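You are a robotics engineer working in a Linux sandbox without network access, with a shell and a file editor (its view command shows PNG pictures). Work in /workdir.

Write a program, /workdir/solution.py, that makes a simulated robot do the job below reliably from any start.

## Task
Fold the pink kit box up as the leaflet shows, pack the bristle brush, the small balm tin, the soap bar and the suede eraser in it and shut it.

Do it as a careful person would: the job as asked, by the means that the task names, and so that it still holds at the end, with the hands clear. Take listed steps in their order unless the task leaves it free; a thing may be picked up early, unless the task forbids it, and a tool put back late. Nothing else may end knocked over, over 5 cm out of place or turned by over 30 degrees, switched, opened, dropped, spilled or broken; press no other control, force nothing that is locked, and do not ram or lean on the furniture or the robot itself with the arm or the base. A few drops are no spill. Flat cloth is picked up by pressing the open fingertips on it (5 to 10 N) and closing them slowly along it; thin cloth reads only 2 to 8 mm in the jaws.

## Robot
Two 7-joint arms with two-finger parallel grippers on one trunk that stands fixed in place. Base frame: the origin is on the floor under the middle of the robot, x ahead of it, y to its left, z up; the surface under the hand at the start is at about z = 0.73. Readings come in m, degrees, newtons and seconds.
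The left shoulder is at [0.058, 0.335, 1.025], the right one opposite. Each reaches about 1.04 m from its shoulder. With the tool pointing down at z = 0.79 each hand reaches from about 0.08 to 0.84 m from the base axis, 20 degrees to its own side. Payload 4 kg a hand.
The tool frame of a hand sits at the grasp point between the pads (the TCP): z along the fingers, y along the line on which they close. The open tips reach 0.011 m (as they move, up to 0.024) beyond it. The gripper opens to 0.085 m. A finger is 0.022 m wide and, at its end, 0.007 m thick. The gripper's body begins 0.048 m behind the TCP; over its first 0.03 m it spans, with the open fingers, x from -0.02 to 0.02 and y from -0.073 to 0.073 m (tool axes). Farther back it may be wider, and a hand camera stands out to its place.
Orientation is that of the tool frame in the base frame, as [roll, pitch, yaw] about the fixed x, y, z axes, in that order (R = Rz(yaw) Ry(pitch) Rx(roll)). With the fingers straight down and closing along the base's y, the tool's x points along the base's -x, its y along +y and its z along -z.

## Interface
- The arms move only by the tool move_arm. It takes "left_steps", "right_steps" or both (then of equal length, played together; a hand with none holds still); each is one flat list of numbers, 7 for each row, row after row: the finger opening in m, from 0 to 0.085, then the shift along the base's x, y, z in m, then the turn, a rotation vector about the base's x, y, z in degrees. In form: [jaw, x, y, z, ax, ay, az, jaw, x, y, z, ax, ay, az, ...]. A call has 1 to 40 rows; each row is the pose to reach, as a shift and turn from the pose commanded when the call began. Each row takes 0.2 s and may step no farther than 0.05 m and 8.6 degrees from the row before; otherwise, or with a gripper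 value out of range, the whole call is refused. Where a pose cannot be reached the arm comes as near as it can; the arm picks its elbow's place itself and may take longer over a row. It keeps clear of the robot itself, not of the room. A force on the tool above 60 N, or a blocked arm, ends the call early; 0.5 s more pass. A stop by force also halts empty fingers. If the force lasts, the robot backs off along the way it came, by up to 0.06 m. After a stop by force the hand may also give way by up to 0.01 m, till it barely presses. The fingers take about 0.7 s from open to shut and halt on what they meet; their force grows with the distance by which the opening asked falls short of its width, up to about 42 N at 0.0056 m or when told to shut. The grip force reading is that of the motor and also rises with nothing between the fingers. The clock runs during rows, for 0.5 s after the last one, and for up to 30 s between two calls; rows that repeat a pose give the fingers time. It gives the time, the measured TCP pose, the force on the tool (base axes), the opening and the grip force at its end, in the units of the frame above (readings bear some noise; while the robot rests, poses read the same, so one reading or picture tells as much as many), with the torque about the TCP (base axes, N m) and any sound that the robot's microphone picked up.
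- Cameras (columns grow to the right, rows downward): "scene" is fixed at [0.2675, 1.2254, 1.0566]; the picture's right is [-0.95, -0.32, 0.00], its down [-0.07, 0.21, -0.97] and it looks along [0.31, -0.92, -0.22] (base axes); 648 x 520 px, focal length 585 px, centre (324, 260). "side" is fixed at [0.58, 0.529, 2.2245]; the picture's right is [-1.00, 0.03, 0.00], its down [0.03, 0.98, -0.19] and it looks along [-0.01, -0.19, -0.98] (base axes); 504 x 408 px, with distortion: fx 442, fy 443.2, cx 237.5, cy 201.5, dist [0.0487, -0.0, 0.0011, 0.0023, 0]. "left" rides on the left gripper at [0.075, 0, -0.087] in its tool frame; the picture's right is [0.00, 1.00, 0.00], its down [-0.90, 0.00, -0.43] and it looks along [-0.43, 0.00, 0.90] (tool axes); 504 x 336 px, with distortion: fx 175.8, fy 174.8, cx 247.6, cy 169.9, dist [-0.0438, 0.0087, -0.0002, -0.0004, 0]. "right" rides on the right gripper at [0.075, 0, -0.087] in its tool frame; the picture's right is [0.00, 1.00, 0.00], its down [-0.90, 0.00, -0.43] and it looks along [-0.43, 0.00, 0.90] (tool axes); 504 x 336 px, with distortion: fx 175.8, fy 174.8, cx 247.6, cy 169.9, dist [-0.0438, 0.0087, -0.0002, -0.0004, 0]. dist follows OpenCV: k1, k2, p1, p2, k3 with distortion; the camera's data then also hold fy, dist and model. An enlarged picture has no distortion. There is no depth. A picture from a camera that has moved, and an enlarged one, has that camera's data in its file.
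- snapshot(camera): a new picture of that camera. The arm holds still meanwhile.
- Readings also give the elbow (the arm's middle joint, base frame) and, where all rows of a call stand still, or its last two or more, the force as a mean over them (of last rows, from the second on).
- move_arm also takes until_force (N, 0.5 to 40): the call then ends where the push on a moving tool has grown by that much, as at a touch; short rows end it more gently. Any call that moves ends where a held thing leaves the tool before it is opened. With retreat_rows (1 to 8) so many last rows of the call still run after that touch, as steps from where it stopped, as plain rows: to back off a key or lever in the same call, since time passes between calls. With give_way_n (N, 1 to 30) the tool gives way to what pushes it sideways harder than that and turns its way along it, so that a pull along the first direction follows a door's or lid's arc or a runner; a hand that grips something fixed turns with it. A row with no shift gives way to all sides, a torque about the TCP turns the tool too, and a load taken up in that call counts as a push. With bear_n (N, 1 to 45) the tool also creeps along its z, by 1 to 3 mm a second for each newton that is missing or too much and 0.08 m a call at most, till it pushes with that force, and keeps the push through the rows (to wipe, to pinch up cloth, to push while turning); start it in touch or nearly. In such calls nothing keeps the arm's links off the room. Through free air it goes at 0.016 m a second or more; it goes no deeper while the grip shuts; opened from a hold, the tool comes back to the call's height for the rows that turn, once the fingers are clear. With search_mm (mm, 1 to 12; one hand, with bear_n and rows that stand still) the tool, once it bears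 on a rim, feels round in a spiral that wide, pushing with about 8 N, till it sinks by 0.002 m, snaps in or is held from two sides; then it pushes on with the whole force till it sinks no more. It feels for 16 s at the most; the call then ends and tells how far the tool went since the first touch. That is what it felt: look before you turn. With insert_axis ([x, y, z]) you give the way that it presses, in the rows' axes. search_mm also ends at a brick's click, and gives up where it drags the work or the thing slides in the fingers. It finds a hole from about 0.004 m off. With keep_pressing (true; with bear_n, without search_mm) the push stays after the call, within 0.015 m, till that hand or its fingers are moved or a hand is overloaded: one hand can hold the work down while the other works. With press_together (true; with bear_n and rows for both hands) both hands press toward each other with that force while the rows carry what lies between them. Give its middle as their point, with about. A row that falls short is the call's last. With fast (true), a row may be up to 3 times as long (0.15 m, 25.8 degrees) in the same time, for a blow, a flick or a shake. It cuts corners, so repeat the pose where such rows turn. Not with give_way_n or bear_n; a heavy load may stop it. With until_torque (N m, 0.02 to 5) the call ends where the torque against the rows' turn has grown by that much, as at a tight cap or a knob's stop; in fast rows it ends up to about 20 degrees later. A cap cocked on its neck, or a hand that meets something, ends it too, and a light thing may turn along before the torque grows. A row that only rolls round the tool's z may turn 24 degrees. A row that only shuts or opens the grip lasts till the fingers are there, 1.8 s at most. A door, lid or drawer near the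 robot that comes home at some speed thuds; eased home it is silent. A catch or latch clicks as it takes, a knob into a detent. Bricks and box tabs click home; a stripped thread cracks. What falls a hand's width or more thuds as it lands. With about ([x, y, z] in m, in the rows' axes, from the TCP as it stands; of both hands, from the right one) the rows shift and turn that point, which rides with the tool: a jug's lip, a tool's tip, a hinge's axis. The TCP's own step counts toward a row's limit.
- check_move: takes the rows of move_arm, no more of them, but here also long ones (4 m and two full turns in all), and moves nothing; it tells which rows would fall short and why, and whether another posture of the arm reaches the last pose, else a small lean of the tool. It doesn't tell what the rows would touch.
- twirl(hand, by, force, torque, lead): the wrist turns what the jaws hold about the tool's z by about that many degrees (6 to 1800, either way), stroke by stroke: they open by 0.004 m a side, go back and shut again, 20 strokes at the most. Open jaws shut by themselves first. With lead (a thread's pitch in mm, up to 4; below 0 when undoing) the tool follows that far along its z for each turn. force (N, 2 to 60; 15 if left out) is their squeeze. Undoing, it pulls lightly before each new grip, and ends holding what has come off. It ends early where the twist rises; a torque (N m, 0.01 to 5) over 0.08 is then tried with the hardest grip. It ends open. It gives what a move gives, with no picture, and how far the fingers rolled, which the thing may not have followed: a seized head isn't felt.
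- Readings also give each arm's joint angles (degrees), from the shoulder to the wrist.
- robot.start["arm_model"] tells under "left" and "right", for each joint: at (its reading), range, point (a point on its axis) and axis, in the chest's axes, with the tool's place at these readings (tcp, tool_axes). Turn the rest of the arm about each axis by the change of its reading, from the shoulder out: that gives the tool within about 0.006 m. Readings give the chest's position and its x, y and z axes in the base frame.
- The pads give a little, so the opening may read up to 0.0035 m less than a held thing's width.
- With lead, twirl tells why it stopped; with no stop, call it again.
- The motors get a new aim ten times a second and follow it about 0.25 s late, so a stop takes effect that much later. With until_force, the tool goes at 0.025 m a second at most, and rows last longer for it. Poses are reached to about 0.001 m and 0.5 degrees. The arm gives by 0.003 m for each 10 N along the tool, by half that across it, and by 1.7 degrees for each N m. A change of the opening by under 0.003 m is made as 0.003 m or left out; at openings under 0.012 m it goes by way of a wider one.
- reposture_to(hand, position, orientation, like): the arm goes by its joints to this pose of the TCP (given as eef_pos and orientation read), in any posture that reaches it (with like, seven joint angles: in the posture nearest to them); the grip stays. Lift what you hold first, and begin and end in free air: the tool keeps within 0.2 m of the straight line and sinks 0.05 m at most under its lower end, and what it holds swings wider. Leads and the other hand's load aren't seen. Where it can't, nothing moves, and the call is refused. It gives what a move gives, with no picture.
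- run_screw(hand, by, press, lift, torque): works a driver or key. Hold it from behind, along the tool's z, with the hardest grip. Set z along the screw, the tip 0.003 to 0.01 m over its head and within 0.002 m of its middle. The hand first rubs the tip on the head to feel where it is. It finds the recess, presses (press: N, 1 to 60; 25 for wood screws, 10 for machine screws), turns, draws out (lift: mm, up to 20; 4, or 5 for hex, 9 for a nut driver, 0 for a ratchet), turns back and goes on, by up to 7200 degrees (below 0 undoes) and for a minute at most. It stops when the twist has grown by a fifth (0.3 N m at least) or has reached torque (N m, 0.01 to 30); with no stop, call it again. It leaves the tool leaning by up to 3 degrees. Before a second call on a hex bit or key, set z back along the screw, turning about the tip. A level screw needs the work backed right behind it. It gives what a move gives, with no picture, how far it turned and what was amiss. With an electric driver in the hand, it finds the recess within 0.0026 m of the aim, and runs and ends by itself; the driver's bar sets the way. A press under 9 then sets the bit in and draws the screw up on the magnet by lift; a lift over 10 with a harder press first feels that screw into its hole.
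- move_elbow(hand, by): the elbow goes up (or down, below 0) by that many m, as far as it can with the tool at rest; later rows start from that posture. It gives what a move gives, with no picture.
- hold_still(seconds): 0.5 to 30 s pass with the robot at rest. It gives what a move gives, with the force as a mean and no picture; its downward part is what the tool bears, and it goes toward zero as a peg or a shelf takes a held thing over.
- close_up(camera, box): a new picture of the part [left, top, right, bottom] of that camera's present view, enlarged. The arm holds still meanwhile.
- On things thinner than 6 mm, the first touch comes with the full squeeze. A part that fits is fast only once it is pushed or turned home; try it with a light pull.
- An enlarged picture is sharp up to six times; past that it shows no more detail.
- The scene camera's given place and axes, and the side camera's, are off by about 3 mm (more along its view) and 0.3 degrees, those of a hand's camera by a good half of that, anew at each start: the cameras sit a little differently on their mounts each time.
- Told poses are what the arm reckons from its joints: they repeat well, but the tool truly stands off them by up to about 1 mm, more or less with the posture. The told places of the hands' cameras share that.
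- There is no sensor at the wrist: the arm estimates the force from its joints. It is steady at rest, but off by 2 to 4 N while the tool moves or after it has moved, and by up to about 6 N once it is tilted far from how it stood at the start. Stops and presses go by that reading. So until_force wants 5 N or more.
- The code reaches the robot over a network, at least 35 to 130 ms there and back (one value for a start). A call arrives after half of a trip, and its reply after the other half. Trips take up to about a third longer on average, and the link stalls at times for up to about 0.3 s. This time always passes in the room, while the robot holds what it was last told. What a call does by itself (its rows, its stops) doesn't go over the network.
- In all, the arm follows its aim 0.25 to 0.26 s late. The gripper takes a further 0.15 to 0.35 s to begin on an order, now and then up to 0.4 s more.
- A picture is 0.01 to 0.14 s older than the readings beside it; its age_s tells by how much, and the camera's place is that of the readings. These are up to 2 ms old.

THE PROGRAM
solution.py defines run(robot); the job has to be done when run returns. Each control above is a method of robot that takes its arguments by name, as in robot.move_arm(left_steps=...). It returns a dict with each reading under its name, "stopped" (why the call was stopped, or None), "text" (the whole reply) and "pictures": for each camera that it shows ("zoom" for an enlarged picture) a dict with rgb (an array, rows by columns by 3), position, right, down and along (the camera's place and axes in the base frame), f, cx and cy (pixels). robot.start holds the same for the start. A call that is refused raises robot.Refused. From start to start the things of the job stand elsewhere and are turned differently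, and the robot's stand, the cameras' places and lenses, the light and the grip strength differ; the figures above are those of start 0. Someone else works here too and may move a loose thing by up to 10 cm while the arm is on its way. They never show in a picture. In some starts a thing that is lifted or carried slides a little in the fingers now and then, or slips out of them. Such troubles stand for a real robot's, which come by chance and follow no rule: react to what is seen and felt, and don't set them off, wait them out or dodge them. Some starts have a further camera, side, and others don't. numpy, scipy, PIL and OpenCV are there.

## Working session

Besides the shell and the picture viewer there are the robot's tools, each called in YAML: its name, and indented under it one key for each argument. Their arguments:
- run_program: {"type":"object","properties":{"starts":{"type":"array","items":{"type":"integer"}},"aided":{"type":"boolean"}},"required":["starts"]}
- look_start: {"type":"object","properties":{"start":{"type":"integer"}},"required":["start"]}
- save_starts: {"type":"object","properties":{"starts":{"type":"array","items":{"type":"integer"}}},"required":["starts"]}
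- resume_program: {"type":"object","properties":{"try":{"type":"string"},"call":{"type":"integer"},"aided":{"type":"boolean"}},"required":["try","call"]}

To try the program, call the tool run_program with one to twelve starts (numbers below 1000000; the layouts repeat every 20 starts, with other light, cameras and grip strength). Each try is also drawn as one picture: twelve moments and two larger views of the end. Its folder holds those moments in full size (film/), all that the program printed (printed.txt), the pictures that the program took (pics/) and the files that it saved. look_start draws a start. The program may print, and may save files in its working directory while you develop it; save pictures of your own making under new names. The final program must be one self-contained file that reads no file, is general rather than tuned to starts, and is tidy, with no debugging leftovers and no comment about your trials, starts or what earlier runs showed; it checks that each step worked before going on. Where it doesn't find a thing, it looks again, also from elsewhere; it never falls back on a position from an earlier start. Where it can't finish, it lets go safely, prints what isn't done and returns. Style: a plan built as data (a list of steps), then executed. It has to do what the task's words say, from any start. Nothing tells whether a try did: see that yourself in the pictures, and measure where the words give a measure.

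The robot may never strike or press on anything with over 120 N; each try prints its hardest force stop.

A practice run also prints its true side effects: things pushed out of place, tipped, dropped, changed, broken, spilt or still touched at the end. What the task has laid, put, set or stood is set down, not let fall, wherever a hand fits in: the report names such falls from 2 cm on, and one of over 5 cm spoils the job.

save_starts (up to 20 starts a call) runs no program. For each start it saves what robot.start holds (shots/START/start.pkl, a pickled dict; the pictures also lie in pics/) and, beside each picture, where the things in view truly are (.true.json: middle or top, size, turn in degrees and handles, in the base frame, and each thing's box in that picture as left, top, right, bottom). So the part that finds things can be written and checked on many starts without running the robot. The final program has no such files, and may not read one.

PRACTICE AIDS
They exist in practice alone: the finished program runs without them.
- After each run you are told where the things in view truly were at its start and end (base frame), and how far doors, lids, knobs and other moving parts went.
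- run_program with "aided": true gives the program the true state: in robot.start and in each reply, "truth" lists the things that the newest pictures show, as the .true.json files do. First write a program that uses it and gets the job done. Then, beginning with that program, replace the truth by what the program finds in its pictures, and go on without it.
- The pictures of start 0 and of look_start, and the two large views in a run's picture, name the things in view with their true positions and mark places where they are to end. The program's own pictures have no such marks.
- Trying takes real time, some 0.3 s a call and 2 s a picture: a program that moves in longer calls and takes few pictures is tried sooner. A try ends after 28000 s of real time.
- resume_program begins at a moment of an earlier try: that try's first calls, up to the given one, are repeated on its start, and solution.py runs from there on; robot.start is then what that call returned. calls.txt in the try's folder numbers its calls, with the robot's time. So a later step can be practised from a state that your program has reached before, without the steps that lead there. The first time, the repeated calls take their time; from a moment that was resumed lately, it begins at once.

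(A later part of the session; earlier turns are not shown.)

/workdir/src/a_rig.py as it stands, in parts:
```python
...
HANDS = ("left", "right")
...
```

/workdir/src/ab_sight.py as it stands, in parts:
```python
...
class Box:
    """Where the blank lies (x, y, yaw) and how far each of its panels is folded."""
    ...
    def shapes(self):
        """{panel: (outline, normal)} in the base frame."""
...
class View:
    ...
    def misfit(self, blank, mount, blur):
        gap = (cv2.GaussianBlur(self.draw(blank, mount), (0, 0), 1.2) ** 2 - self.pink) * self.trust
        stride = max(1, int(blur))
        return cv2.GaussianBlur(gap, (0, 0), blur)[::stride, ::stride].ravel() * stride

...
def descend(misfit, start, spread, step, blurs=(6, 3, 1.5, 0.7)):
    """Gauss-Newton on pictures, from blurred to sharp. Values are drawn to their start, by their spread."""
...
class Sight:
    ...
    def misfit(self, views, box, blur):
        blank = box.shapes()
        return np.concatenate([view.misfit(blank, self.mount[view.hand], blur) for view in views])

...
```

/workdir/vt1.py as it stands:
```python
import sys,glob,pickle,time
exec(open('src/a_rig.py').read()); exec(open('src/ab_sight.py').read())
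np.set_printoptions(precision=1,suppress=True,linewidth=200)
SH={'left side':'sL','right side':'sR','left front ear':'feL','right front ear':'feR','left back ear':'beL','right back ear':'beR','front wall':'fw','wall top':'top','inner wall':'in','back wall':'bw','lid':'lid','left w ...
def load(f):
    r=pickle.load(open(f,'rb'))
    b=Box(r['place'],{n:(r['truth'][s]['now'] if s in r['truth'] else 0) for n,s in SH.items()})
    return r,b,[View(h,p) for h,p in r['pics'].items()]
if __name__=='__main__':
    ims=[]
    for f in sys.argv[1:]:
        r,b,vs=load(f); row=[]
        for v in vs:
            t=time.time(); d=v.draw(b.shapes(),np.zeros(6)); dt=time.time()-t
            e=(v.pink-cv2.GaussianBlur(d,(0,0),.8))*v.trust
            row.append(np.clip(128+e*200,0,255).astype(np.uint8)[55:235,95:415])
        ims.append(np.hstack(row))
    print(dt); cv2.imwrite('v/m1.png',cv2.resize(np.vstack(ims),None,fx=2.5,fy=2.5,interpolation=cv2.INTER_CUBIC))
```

run_program:
  starts: [21,23,26,27,29,34,35]
  aided: true

```text
start 21: the program ran to its end; ended at 18 s after 11 calls; force stops 0; side effects: none; picture: runs/051_start21/film.png
truly, at the start (base frame, m): pink kit box middle [0.435, 0.155, 0.731], turned -90.0 degrees; bristle brush middle [0.505, -0.16, 0.749], turned -90.0 degrees; pink kit box inside top [0.437, 0.155, 0.733], turned -90.0 degrees; small balm tin middle [0.43, -0.095, 0.748], turned -90.0 degrees; soap bar middle [0.425, -0.188, 0.748], turned -86.0 degrees; suede eraser middle [0.352, -0.13, 0.747], turned -95.0 degrees; goods board middle [0.43, -0.14, 0.734], turned -90.0 degrees; pink kit box back wall middle [0.537, 0.155, 0.731], turned to -0.0 degrees (shut 90.0, open 0.0); pink kit box front wall middle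 [0.334, 0.155, 0.731], turned to -0.0 degrees (shut 90.0, open 0.0); pink kit box right side middle [0.435, 0.039, 0.731], turned to 0.0 degrees (shut 90.0, open 0.0); pink kit box left side middle [0.435, 0.271, 0.731], turned to 0.0 degrees (shut 90.0, open 0.0); pink kit box wall top middle [0.306, 0.155, 0.731], turned to -0.0 degrees (shut 90.0, open 0.0); pink kit box right back ear middle [0.536, 0.039, 0.731], turned to 0.0 degrees (shut 90.0, open 0.0); pink kit box right front ear middle [0.333, 0.039, 0.731], turned to -0.0 degrees (shut 90.0, open 0.0); pink kit box inner wall middle [0.279, 0.155, 0.731], turned to 0.0 degrees (shut 90.0, open 0.0); pink kit box left back ear middle [0.536, 0.271, 0.731], turned to 0.0 degrees (shut 90.0, open 0.0)
truly, at the end (base frame, m): pink kit box middle [0.435, 0.155, 0.731], turned -90.0 degrees; bristle brush middle [0.505, -0.16, 0.749], turned -90.0 degrees; pink kit box inside top [0.437, 0.155, 0.733], turned -90.0 degrees; small balm tin middle [0.43, -0.095, 0.748], turned -90.0 degrees; soap bar middle [0.425, -0.188, 0.748], turned -86.0 degrees; suede eraser middle [0.352, -0.13, 0.747], turned -95.0 degrees; goods board middle [0.43, -0.14, 0.734], turned -90.0 degrees; pink kit box back wall middle [0.537, 0.155, 0.731], turned to -0.0 degrees (shut 90.0, open 0.0); pink kit box right side middle [0.435, 0.039, 0.731], turned to 0.0 degrees (shut 90.0, open 0.0); pink kit box right back ear middle [0.536, 0.039, 0.731], turned to 0.0 degrees (shut 90.0, open 0.0); pink kit box left side middle [0.435, 0.271, 0.731], turned to 0.0 degrees (shut 90.0, open 0.0); pink kit box left back ear middle [0.536, 0.271, 0.731], turned to 0.0 degrees (shut 90.0, open 0.0); pink kit box lid middle [0.633, 0.155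, 0.731], turned to 0.0 degrees (shut 90.0, open 0.0); pink kit box front wall middle [0.334, 0.155, 0.731], turned to -0.0 degrees (shut 90.0, open 0.0); pink kit box right lid wing middle [0.636, 0.05, 0.731], turned to 0.0 degrees (shut 90.0, open 0.0); pink kit box wall top middle [0.306, 0.155, 0.731], turned to -0.0 degrees (shut 90.0, open 0.0)
truly, parts that move: pink kit box back wall turns from 90 (shut) to 0 (open) degrees: -0 at the start, -0 to -0 on the way, -0 at the end; pink kit box front wall turns from 90 (shut) to 0 (open) degrees: -0 at the start, -0 to -0 on the way, -0 at the end; pink kit box right side turns from 90 (shut) to 0 (open) degrees: 0 at the start, 0 to 0 on the way, 0 at the end; pink kit box left side turns from 90 (shut) to 0 (open) degrees: 0 at the start, 0 to 0 on the way, 0 at the end; pink kit box wall top turns from 90 (shut) to 0 (open) degrees: -0 at the start, -0 to -0 on the way, -0 at the end; pink kit box right back ear turns from 90 (shut) to 0 (open) degrees: 0 at the start, 0 to 0 on the way, 0 at the end; pink kit box right front ear turns from 90 (shut) to 0 (open) degrees: -0 at the start, -0 to -0 on the way, -0 at the end; pink kit box inner wall turns from 90 (shut) to 0 (open) degrees: 0 at the start, 0 to 0 on the way, 0 at the end

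start 23: the program ran to its end; ended at 19 s after 11 calls; force stops 0; side effects: none; picture: runs/051_start23/film.png
truly, at the start (base frame, m): pink kit box middle [0.502, 0.123, 0.731], turned -90.0 degrees; bristle brush middle [0.555, -0.21, 0.749], turned -90.0 degrees; pink kit box inside top [0.503, 0.123, 0.733], turned -90.0 degrees; small balm tin middle [0.48, -0.145, 0.748], turned -90.0 degrees; soap bar middle [0.475, -0.238, 0.748], turned -86.0 degrees; suede eraser middle [0.402, -0.18, 0.747], turned -95.0 degrees; goods board middle [0.48, -0.19, 0.734], turned -90.0 degrees; pink kit box right side middle [0.502, 0.007, 0.731], turned to 0.0 degrees (shut 90.0, open 0.0); pink kit box front wall middle [0.4, 0.123, 0.731], turned to -0.0 degrees (shut 90.0, open 0.0); pink kit box right front ear middle [0.4, 0.007, 0.731], turned to -0.0 degrees (shut 90.0, open 0.0); pink kit box wall top middle [0.373, 0.123, 0.731], turned to -0.0 degrees (shut 90.0, open 0.0); pink kit box inner wall middle [0.345, 0.122, 0.731], turned to 0.0 degrees (shut 90.0, open 0.0); pink kit box back wall middle [0.603, 0.123, 0.731], turned to -0.0 degrees (shut 90.0, open 0.0); pink kit box right back ear middle [0.603, 0.007, 0.731], turned to 0.0 degrees (shut 90.0, open 0.0); pink kit box left side middle [0.501, 0.239, 0.731], turned to 0.0 degrees (shut 90.0, open 0.0); pink kit box left front ear middle [0.399, 0.239, 0.731], turned to -0.0 degrees (shut 90.0, open 0.0)
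truly, at the end (base frame, m): pink kit box middle [0.502, 0.123, 0.731], turned -90.0 degrees; bristle brush middle [0.555, -0.21, 0.749], turned -90.0 degrees; pink kit box inside top [0.503, 0.123, 0.733], turned -90.0 degrees; small balm tin middle [0.48, -0.145, 0.748], turned -90.0 degrees; soap bar middle [0.475, -0.238, 0.748], turned -86.0 degrees; suede eraser middle [0.402, -0.18, 0.747], turned -95.0 degrees; goods board middle [0.48, -0.19, 0.734], turned -90.0 degrees; pink kit box back wall middle [0.603, 0.123, 0.731], turned to -0.0 degrees (shut 90.0, open 0.0); pink kit box right side middle [0.502, 0.007, 0.731], turned to 0.0 degrees (shut 90.0, open 0.0); pink kit box right back ear middle [0.603, 0.007, 0.731], turned to 0.0 degrees (shut 90.0, open 0.0); pink kit box left side middle [0.501, 0.239, 0.731], turned to 0.0 degrees (shut 90.0, open 0.0); pink kit box left back ear middle [0.602, 0.239, 0.731], turned to 0.0 degrees (shut 90.0, open 0.0); pink kit box lid middle [0.699, 0.123, 0.731], turned to 0.0 degrees (shut 90.0, open 0.0); pink kit box front wall middle [0.4, 0.123, 0.731], turned to -0.0 degrees (shut 90.0, open 0.0); pink kit box right lid wing middle [0.702, 0.018, 0.731], turned to 0.0 degrees (shut 90.0, open 0.0); pink kit box wall top middle [0.373, 0.123, 0.731], turned to -0.0 degrees (shut 90.0, open 0.0)
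truly, parts that move: pink kit box right side turns from 90 (shut) to 0 (open) degrees: 0 at the start, 0 to 0 on the way, 0 at the end; pink kit box front wall turns from 90 (shut) to 0 (open) degrees: -0 at the start, -0 to -0 on the way, -0 at the end; pink kit box right front ear turns from 90 (shut) to 0 (open) degrees: -0 at the start, -0 to -0 on the way, -0 at the end; pink kit box wall top turns from 90 (shut) to 0 (open) degrees: -0 at the start, -0 to -0 on the way, -0 at the end; pink kit box inner wall turns from 90 (shut) to 0 (open) degrees: 0 at the start, 0 to 0 on the way, 0 at the end; pink kit box back wall turns from 90 (shut) to 0 (open) degrees: -0 at the start, -0 to -0 on the way, -0 at the end; pink kit box right back ear turns from 90 (shut) to 0 (open) degrees: 0 at the start, 0 to 0 on the way, 0 at the end; pink kit box left side turns from 90 (shut) to 0 (open) degrees: 0 at the start, 0 to 0 on the way, 0 at the end

start 26: the program ran to its end; ended at 18 s after 11 calls; force stops 0; side effects: none; picture: runs/051_start26/film.png
truly, at the start (base frame, m): pink kit box middle [0.485, 0.055, 0.731], turned -90.0 degrees; bristle brush middle [0.555, -0.26, 0.749], turned -90.0 degrees; pink kit box inside top [0.487, 0.055, 0.733], turned -90.0 degrees; small balm tin middle [0.48, -0.195, 0.748], turned -90.0 degrees; soap bar middle [0.475, -0.288, 0.748], turned -86.0 degrees; suede eraser middle [0.402, -0.23, 0.747], turned -95.0 degrees; goods board middle [0.48, -0.24, 0.734], turned -90.0 degrees; pink kit box back wall middle [0.587, 0.055, 0.731], turned to -0.0 degrees (shut 90.0, open 0.0); pink kit box left back ear middle [0.586, 0.171, 0.731], turned to 0.0 degrees (shut 90.0, open 0.0); pink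 kit box left side middle [0.485, 0.171, 0.731], turned to 0.0 degrees (shut 90.0, open 0.0); pink kit box lid middle [0.683, 0.055, 0.731], turned to 0.0 degrees (shut 90.0, open 0.0); pink kit box front wall middle [0.384, 0.055, 0.731], turned to -0.0 degrees (shut 90.0, open 0.0); pink kit box right back ear middle [0.586, -0.061, 0.731], turned to 0.0 degrees (shut 90.0, open 0.0); pink kit box right side middle [0.485, -0.061, 0.731], turned to 0.0 degrees (shut 90.0, open 0.0); pink kit box left lid wing middle [0.686, 0.161, 0.731], turned to 0.0 degrees (shut 90.0, open 0.0); pink kit box left front ear middle [0.383, 0.171, 0.731], turned to -0.0 degrees (shut 90.0, open 0.0)
truly, at the end (base frame, m): pink kit box middle [0.485, 0.055, 0.731], turned -90.0 degrees; bristle brush middle [0.555, -0.26, 0.749], turned -90.0 degrees; pink kit box inside top [0.487, 0.055, 0.733], turned -90.0 degrees; small balm tin middle [0.48, -0.195, 0.748], turned -90.0 degrees; soap bar middle [0.475, -0.288, 0.748], turned -86.0 degrees; suede eraser middle [0.402, -0.23, 0.747], turned -95.0 degrees; goods board middle [0.48, -0.24, 0.734], turned -90.0 degrees; pink kit box back wall middle [0.587, 0.055, 0.731], turned to -0.0 degrees (shut 90.0, open 0.0); pink kit box right side middle [0.485, -0.061, 0.731], turned to 0.0 degrees (shut 90.0, open 0.0); pink kit box right back ear middle [0.586, -0.061, 0.731], turned to 0.0 degrees (shut 90.0, open 0.0); pink kit box left side middle [0.485, 0.171, 0.731], turned to 0.0 degrees (shut 90.0, open 0.0); pink kit box left back ear middle [0.586, 0.171, 0.731], turned to 0.0 degrees (shut 90.0, open 0.0); pink kit box lid middle [0.683, 0.055, 0.731], turned to 0.0 degrees (shut 90.0, open 0.0); pink kit box front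 wall middle [0.384, 0.055, 0.731], turned to -0.0 degrees (shut 90.0, open 0.0); pink kit box right lid wing middle [0.686, -0.05, 0.731], turned to 0.0 degrees (shut 90.0, open 0.0); pink kit box wall top middle [0.356, 0.055, 0.731], turned to -0.0 degrees (shut 90.0, open 0.0)
truly, parts that move: pink kit box back wall turns from 90 (shut) to 0 (open) degrees: -0 at the start, -0 to -0 on the way, -0 at the end; pink kit box left back ear turns from 90 (shut) to 0 (open) degrees: 0 at the start, 0 to 0 on the way, 0 at the end; pink kit box left side turns from 90 (shut) to 0 (open) degrees: 0 at the start, 0 to 0 on the way, 0 at the end; pink kit box lid turns from 90 (shut) to 0 (open) degrees: 0 at the start, 0 to 0 on the way, 0 at the end; pink kit box front wall turns from 90 (shut) to 0 (open) degrees: -0 at the start, -0 to -0 on the way, -0 at the end; pink kit box right back ear turns from 90 (shut) to 0 (open) degrees: 0 at the start, 0 to 0 on the way, 0 at the end; pink kit box right side turns from 90 (shut) to 0 (open) degrees: 0 at the start, 0 to 0 on the way, 0 at the end; pink kit box left lid wing turns from 90 (shut) to 0 (open) degrees: 0 at the start, 0 to 0 on the way, 0 at the end

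start 27: the program ran to its end; ended at 19 s after 11 calls; force stops 0; side effects: none; picture: runs/051_start27/film.png
truly, at the start (base frame, m): pink kit box middle [0.567, 0.167, 0.731], turned -91.0 degrees; bristle brush middle [0.605, -0.16, 0.749], turned -90.0 degrees; pink kit box inside top [0.569, 0.167, 0.733], turned -91.0 degrees; small balm tin middle [0.53, -0.095, 0.748], turned -90.0 degrees; soap bar middle [0.525, -0.188, 0.748], turned -86.0 degrees; suede eraser middle [0.452, -0.13, 0.747], turned -95.0 degrees; pink kit box front wall middle [0.466, 0.169, 0.731], turned to -0.0 degrees (shut 90.0, open 0.0); pink kit box wall top middle [0.438, 0.169, 0.731], turned to -0.0 degrees (shut 90.0, open 0.0); pink kit box inner wall middle [0.411, 0.169, 0.731], turned to 0.0 degrees (shut 90.0, open 0.0); pink kit box right side middle [0.566, 0.051, 0.731], turned to 0.0 degrees (shut 90.0, open 0.0); pink kit box right front ear middle [0.463, 0.053, 0.731], turned to -0.0 degrees (shut 90.0, open 0.0); pink kit box left side middle [0.569, 0.284, 0.731], turned to 0.0 degrees (shut 90.0, open 0.0); pink kit box left front ear middle [0.466, 0.285, 0.731], turned to -0.0 degrees (shut 90.0, open 0.0); pink kit box back wall middle [0.669, 0.166, 0.731], turned to -0.0 degrees (shut 90.0, open 0.0); pink kit box right back ear middle [0.667, 0.05, 0.731], turned to 0.0 degrees (shut 90.0, open 0.0); pink kit box left back ear middle [0.67, 0.282, 0.731], turned to 0.0 degrees (shut 90.0, open 0.0)
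truly, at the end (base frame, m): pink kit box middle [0.567, 0.167, 0.731], turned -91.0 degrees; bristle brush middle [0.605, -0.16, 0.749], turned -90.0 degrees; pink kit box inside top [0.569, 0.167, 0.733], turned -91.0 degrees; small balm tin middle [0.53, -0.095, 0.748], turned -90.0 degrees; soap bar middle [0.525, -0.188, 0.748], turned -86.0 degrees; suede eraser middle [0.452, -0.13, 0.747], turned -95.0 degrees; goods board middle [0.53, -0.14, 0.734], turned -90.0 degrees; pink kit box back wall middle [0.669, 0.166, 0.731], turned to -0.0 degrees (shut 90.0, open 0.0); pink kit box right back ear middle [0.667, 0.05, 0.731], turned to 0.0 degrees (shut 90.0, open 0.0); pink kit box right side middle [0.566, 0.051, 0.731], turned to 0.0 degrees (shut 90.0, open 0.0); pink kit box left back ear middle [0.67, 0.282, 0.731], turned to 0.0 degrees (shut 90.0, open 0.0); pink kit box left side middle [0.569, 0.284, 0.731], turned to 0.0 degrees (shut 90.0, open 0.0); pink kit box lid middle [0.765, 0.165, 0.731], turned to 0.0 degrees (shut 90.0, open 0.0); pink kit box front wall middle [0.466, 0.169, 0.731], turned to -0.0 degrees (shut 90.0, open 0.0); pink kit box right lid wing middle [0.766, 0.059, 0.731], turned to 0.0 degrees (shut 90.0, open 0.0); pink kit box right front ear middle [0.463, 0.053, 0.731], turned to -0.0 degrees (shut 90.0, open 0.0)
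truly, parts that move: pink kit box front wall turns from 90 (shut) to 0 (open) degrees: -0 at the start, -0 to -0 on the way, -0 at the end; pink kit box wall top turns from 90 (shut) to 0 (open) degrees: -0 at the start, -0 to -0 on the way, -0 at the end; pink kit box inner wall turns from 90 (shut) to 0 (open) degrees: 0 at the start, 0 to 0 on the way, 0 at the end; pink kit box right side turns from 90 (shut) to 0 (open) degrees: 0 at the start, 0 to 0 on the way, 0 at the end; pink kit box right front ear turns from 90 (shut) to 0 (open) degrees: -0 at the start, -0 to -0 on the way, -0 at the end; pink kit box left side turns from 90 (shut) to 0 (open) degrees: 0 at the start, 0 to 0 on the way, 0 at the end; pink kit box left front ear turns from 90 (shut) to 0 (open) degrees: -0 at the start, -0 to -0 on the way, -0 at the end; pink kit box back wall turns from 90 (shut) to 0 (open) degrees: -0 at the start, -0 to -0 on the way, -0 at the end

start 29: the program ran to its end; ended at 19 s after 11 calls; force stops 0; side effects: none; picture: runs/051_start29/film.png
truly, at the start (base frame, m): pink kit box middle [0.561, 0.262, 0.731], turned -92.0 degrees; bristle brush middle [0.605, -0.06, 0.749], turned -90.0 degrees; pink kit box inside top [0.563, 0.262, 0.733], turned -92.0 degrees; small balm tin middle [0.53, 0.005, 0.748], turned -90.0 degrees; soap bar middle [0.525, -0.088, 0.748], turned -86.0 degrees; suede eraser middle [0.452, -0.03, 0.747], turned -95.0 degrees; pink kit box left side middle [0.565, 0.378, 0.731], turned to 0.0 degrees (shut 90.0, open 0.0); pink kit box front wall middle [0.46, 0.266, 0.731], turned to -0.0 degrees (shut 90.0, open 0.0); pink kit box back wall middle [0.663, 0.259, 0.731], turned to -0.0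 degrees (shut 90.0, open 0.0); pink kit box wall top middle [0.432, 0.267, 0.731], turned to -0.0 degrees (shut 90.0, open 0.0); pink kit box left front ear middle [0.463, 0.382, 0.731], turned to -0.0 degrees (shut 90.0, open 0.0); pink kit box left back ear middle [0.666, 0.375, 0.731], turned to 0.0 degrees (shut 90.0, open 0.0); pink kit box right side middle [0.557, 0.146, 0.731], turned to 0.0 degrees (shut 90.0, open 0.0); pink kit box inner wall middle [0.405, 0.268, 0.731], turned to 0.0 degrees (shut 90.0, open 0.0); pink kit box right front ear middle [0.455, 0.15, 0.731], turned to -0.0 degrees (shut 90.0, open 0.0); pink kit box right back ear middle [0.658, 0.143, 0.731], turned to 0.0 degrees (shut 90.0, open 0.0)
truly, at the end (base frame, m): pink kit box middle [0.561, 0.262, 0.731], turned -92.0 degrees; bristle brush middle [0.605, -0.06, 0.749], turned -90.0 degrees; pink kit box inside top [0.563, 0.262, 0.733], turned -92.0 degrees; small balm tin middle [0.53, 0.005, 0.748], turned -90.0 degrees; soap bar middle [0.525, -0.088, 0.748], turned -86.0 degrees; suede eraser middle [0.452, -0.03, 0.747], turned -95.0 degrees; goods board middle [0.53, -0.04, 0.734], turned -90.0 degrees; pink kit box back wall middle [0.663, 0.259, 0.731], turned to -0.0 degrees (shut 90.0, open 0.0); pink kit box right side middle [0.557, 0.146, 0.731], turned to 0.0 degrees (shut 90.0, open 0.0); pink kit box right back ear middle [0.658, 0.143, 0.731], turned to 0.0 degrees (shut 90.0, open 0.0); pink kit box left side middle [0.565, 0.378, 0.731], turned to 0.0 degrees (shut 90.0, open 0.0); pink kit box left back ear middle [0.666, 0.375, 0.731], turned to 0.0 degrees (shut 90.0, open 0.0); pink kit box lid middle [0.759, 0.256, 0.731], turned to 0.0 degrees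 (shut 90.0, open 0.0); pink kit box front wall middle [0.46, 0.266, 0.731], turned to -0.0 degrees (shut 90.0, open 0.0); pink kit box right lid wing middle [0.758, 0.15, 0.731], turned to 0.0 degrees (shut 90.0, open 0.0); pink kit box right front ear middle [0.455, 0.15, 0.731], turned to -0.0 degrees (shut 90.0, open 0.0)
truly, parts that move: pink kit box left side turns from 90 (shut) to 0 (open) degrees: 0 at the start, 0 to 0 on the way, 0 at the end; pink kit box front wall turns from 90 (shut) to 0 (open) degrees: -0 at the start, -0 to -0 on the way, -0 at the end; pink kit box back wall turns from 90 (shut) to 0 (open) degrees: -0 at the start, -0 to -0 on the way, -0 at the end; pink kit box wall top turns from 90 (shut) to 0 (open) degrees: -0 at the start, -0 to -0 on the way, -0 at the end; pink kit box left front ear turns from 90 (shut) to 0 (open) degrees: -0 at the start, -0 to -0 on the way, -0 at the end; pink kit box left back ear turns from 90 (shut) to 0 (open) degrees: 0 at the start, 0 to 0 on the way, 0 at the end; pink kit box right side turns from 90 (shut) to 0 (open) degrees: 0 at the start, 0 to 0 on the way, 0 at the end; pink kit box inner wall turns from 90 (shut) to 0 (open) degrees: 0 at the start, 0 to 0 on the way, 0 at the end

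start 34: the program ran to its end; ended at 18 s after 11 calls; force stops 0; side effects: none; picture: runs/051_start34/film.png
truly, at the start (base frame, m): pink kit box middle [0.458, 0.115, 0.731], turned -85.0 degrees; bristle brush middle [0.505, -0.21, 0.749], turned -90.0 degrees; pink kit box inside top [0.459, 0.115, 0.733], turned -85.0 degrees; small balm tin middle [0.43, -0.145, 0.748], turned -90.0 degrees; soap bar middle [0.425, -0.238, 0.748], turned -86.0 degrees; suede eraser middle [0.352, -0.18, 0.747], turned -95.0 degrees; goods board middle [0.43, -0.19, 0.734], turned -90.0 degrees; pink kit box back wall middle [0.559, 0.124, 0.731], turned to -0.0 degrees (shut 90.0, open 0.0); pink kit box right back ear middle [0.568, 0.008, 0.731], turned to 0.0 degrees (shut 90.0, open 0.0); pink kit box right side middle [0.467, -0.001, 0.731], turned to 0.0 degrees (shut 90.0, open 0.0); pink kit box lid middle [0.654, 0.131, 0.731], turned to 0.0 degrees (shut 90.0, open 0.0); pink kit box right lid wing middle [0.666, 0.026, 0.731], turned to 0.0 degrees (shut 90.0, open 0.0); pink kit box left back ear middle [0.548, 0.239, 0.731], turned to 0.0 degrees (shut 90.0, open 0.0); pink kit box left side middle [0.448, 0.231, 0.731], turned to 0.0 degrees (shut 90.0, open 0.0); pink kit box front wall middle [0.357, 0.107, 0.731], turned to -0.0 degrees (shut 90.0, open 0.0); pink kit box right front ear middle [0.365, -0.009, 0.731], turned to -0.0 degrees (shut 90.0, open 0.0)
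truly, at the end (base frame, m): pink kit box middle [0.458, 0.115, 0.731], turned -85.0 degrees; bristle brush middle [0.505, -0.21, 0.749], turned -90.0 degrees; pink kit box inside top [0.459, 0.115, 0.733], turned -85.0 degrees; small balm tin middle [0.43, -0.145, 0.748], turned -90.0 degrees; soap bar middle [0.425, -0.238, 0.748], turned -86.0 degrees; suede eraser middle [0.352, -0.18, 0.747], turned -95.0 degrees; goods board middle [0.43, -0.19, 0.734], turned -90.0 degrees; pink kit box back wall middle [0.559, 0.124, 0.731], turned to -0.0 degrees (shut 90.0, open 0.0); pink kit box right side middle [0.467, -0.001, 0.731], turned to 0.0 degrees (shut 90.0, open 0.0); pink kit box right back ear middle [0.568, 0.008, 0.731], turned to 0.0 degrees (shut 90.0, open 0.0); pink kit box left side middle [0.448, 0.231, 0.731], turned to 0.0 degrees (shut 90.0, open 0.0); pink kit box left back ear middle [0.548, 0.239, 0.731], turned to 0.0 degrees (shut 90.0, open 0.0); pink kit box lid middle [0.654, 0.131, 0.731], turned to 0.0 degrees (shut 90.0, open 0.0); pink kit box front wall middle [0.357, 0.107, 0.731], turned to -0.0 degrees (shut 90.0, open 0.0); pink kit box right lid wing middle [0.666, 0.026, 0.731], turned to 0.0 degrees (shut 90.0, open 0.0); pink kit box right front ear middle [0.365, -0.009, 0.731], turned to -0.0 degrees (shut 90.0, open 0.0)
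truly, parts that move: pink kit box back wall turns from 90 (shut) to 0 (open) degrees: -0 at the start, -0 to -0 on the way, -0 at the end; pink kit box right back ear turns from 90 (shut) to 0 (open) degrees: 0 at the start, 0 to 0 on the way, 0 at the end; pink kit box right side turns from 90 (shut) to 0 (open) degrees: 0 at the start, 0 to 0 on the way, 0 at the end; pink kit box lid turns from 90 (shut) to 0 (open) degrees: 0 at the start, 0 to 0 on the way, 0 at the end; pink kit box right lid wing turns from 90 (shut) to 0 (open) degrees: 0 at the start, 0 to 0 on the way, 0 at the end; pink kit box left back ear turns from 90 (shut) to 0 (open) degrees: 0 at the start, 0 to 0 on the way, 0 at the end; pink kit box left side turns from 90 (shut) to 0 (open) degrees: 0 at the start, 0 to 0 on the way, 0 at the end; pink kit box front wall turns from 90 (shut) to 0 (open) degrees: -0 at the start, -0 to -0 on the way, -0 at the end

start 35: the program ran to its end; ended at 19 s after 11 calls; force stops 0; side effects: none; picture: runs/051_start35/film.png
truly, at the start (base frame, m): pink kit box middle [0.439, 0.159, 0.731], turned -92.0 degrees; bristle brush middle [0.505, -0.16, 0.749], turned -90.0 degrees; pink kit box inside top [0.441, 0.159, 0.733], turned -92.0 degrees; small balm tin middle [0.43, -0.095, 0.748], turned -90.0 degrees; soap bar middle [0.425, -0.188, 0.748], turned -86.0 degrees; suede eraser middle [0.352, -0.13, 0.747], turned -95.0 degrees; pink kit box left back ear middle [0.543, 0.272, 0.731], turned to 0.0 degrees (shut 90.0, open 0.0); pink kit box left side middle [0.443, 0.275, 0.731], turned to 0.0 degrees (shut 90.0, open 0.0); pink kit box back wall middle [0.54, 0.156, 0.731], turned to -0.0 degrees (shut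 90.0, open 0.0); pink kit box left lid wing middle [0.642, 0.259, 0.731], turned to 0.0 degrees (shut 90.0, open 0.0); pink kit box lid middle [0.636, 0.153, 0.731], turned to 0.0 degrees (shut 90.0, open 0.0); pink kit box left front ear middle [0.34, 0.279, 0.731], turned to -0.0 degrees (shut 90.0, open 0.0); pink kit box front wall middle [0.338, 0.163, 0.731], turned to -0.0 degrees (shut 90.0, open 0.0); pink kit box right back ear middle [0.536, 0.04, 0.731], turned to 0.0 degrees (shut 90.0, open 0.0); pink kit box right side middle [0.435, 0.043, 0.731], turned to 0.0 degrees (shut 90.0, open 0.0); goods board middle [0.43, -0.14, 0.734], turned -90.0 degrees
truly, at the end (base frame, m): pink kit box middle [0.439, 0.159, 0.731], turned -92.0 degrees; bristle brush middle [0.505, -0.16, 0.749], turned -90.0 degrees; pink kit box inside top [0.441, 0.159, 0.733], turned -92.0 degrees; small balm tin middle [0.43, -0.095, 0.748], turned -90.0 degrees; soap bar middle [0.425, -0.188, 0.748], turned -86.0 degrees; suede eraser middle [0.352, -0.13, 0.747], turned -95.0 degrees; goods board middle [0.43, -0.14, 0.734], turned -90.0 degrees; pink kit box back wall middle [0.54, 0.156, 0.731], turned to -0.0 degrees (shut 90.0, open 0.0); pink kit box right back ear middle [0.536, 0.04, 0.731], turned to 0.0 degrees (shut 90.0, open 0.0); pink kit box right side middle [0.435, 0.043, 0.731], turned to 0.0 degrees (shut 90.0, open 0.0); pink kit box left back ear middle [0.543, 0.272, 0.731], turned to 0.0 degrees (shut 90.0, open 0.0); pink kit box left side middle [0.443, 0.275, 0.731], turned to 0.0 degrees (shut 90.0, open 0.0); pink kit box lid middle [0.636, 0.153, 0.731], turned to 0.0 degrees (shut 90.0, open 0.0); pink kit box front wall middle [0.338, 0.163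, 0.731], turned to -0.0 degrees (shut 90.0, open 0.0); pink kit box right lid wing middle [0.636, 0.047, 0.731], turned to 0.0 degrees (shut 90.0, open 0.0); pink kit box right front ear middle [0.333, 0.047, 0.731], turned to -0.0 degrees (shut 90.0, open 0.0)
truly, parts that move: pink kit box left back ear turns from 90 (shut) to 0 (open) degrees: 0 at the start, 0 to 0 on the way, 0 at the end; pink kit box left side turns from 90 (shut) to 0 (open) degrees: 0 at the start, 0 to 0 on the way, 0 at the end; pink kit box back wall turns from 90 (shut) to 0 (open) degrees: -0 at the start, -0 to -0 on the way, -0 at the end; pink kit box left lid wing turns from 90 (shut) to 0 (open) degrees: 0 at the start, 0 to 0 on the way, 0 at the end; pink kit box lid turns from 90 (shut) to 0 (open) degrees: 0 at the start, 0 to 0 on the way, 0 at the end; pink kit box left front ear turns from 90 (shut) to 0 (open) degrees: -0 at the start, -0 to -0 on the way, -0 at the end; pink kit box front wall turns from 90 (shut) to 0 (open) degrees: -0 at the start, -0 to -0 on the way, -0 at the end; pink kit box right back ear turns from 90 (shut) to 0 (open) degrees: 0 at the start, 0 to 0 on the way, 0 at the end
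```

```bash
cd /workdir && head -1 runs/051_start21/log.txt; grep -h -E "STOP|NOTE" runs/051*/log.txt | head -5; cat > vt5.py <<'E'
from vt1 import *
def calib(views,box,sp=(1.5,.2)):
    def mis(p,k):
        bl=Box(p[:3]).shapes()
        return np.concatenate([v.misfit(bl,p[3:].reshape(2,6)[HANDS.index(v.hand)],k) for v in views])
    return descend(mis,np.r_[box.place,np.zeros(12)],np.r_[.05,.05,10,np.tile(np.repeat(sp,3),2)],np.r_[.001,.001,.3,np.tile(np.repeat((1,.2),3),2)],(1.5,.7))
R={}
for d in sorted(glob.glob('runs/051*')):
    V={}
    for f in glob.glob(d+'/rec_*'):
        r,b,vs=load(f); V[f[-5]]=vs
        if f[-5]=='A': T=b
    for k in sys.argv[1:]:
        p=calib([v for c in k for v in V[c]],T); R.setdefault(k,[]).append((p[:3]-T.place)*(1000,1000,1))
for k,v in R.items(): print(k,' | '.join('%4.1f %4.1f %5.2f'%tuple(x) for x in v),'rms',np.sqrt((np.array(v)**2).mean(0)).round(2).tolist())
E
(python3 vt5.py A AB AD > /tmp/a.txt & python3 vt5.py AC ABD > /tmp/b.txt; wait); cat /tmp/a.txt /tmp/b.txt
```

```text
{'left': array([   0.4,    0.1,    1.1, -179.9,   -0.1,    0.1,    0.1]), 'right': array([  0.5,  -0.3,   1. , 179.9,   0. ,   0. ,   0.1])}
A  1.6 -4.4  0.24 | -0.6  1.3  0.01 | -1.4 -3.0  0.20 | -0.8 -0.5  0.14 | -1.5 -3.1  0.28 | -1.8  0.1 -0.12 | -1.8 -0.2 -0.02 rms [1.42, 2.39, 0.17]
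AB  0.4 -0.6  0.18 |  0.0  0.5 -0.11 |  0.3  0.0  0.12 | -0.2  0.0  0.09 | -0.5  0.3  0.18 |  0.2 -0.2 -0.27 | -0.4  0.7  0.11 rms [0.32, 0.42, 0.16]
AD  0.1 -0.6  0.21 | -0.2  0.4 -0.11 | -0.1 -0.4  0.25 | -0.7 -0.1  0.17 | -1.2 -0.2  0.25 | -0.4 -0.1 -0.07 | -0.7  0.2  0.12 rms [0.61, 0.33, 0.18]
AC  0.4 -0.4  0.13 |  0.1  0.1 -0.02 |  0.2  0.3  0.19 | -0.3 -0.2  0.10 | -0.8  0.8  0.22 |  0.0 -0.1 -0.18 | -0.8  1.1 -0.00 rms [0.47, 0.55, 0.14]
ABD  0.2 -0.6  0.13 | -0.1  0.4 -0.23 |  0.1 -0.1 -0.01 | -0.5  0.0  0.03 | -0.9  0.1 -0.02 | -0.2 -0.1 -0.11 | -0.4  0.5  0.01 rms [0.43, 0.33, 0.11]
```

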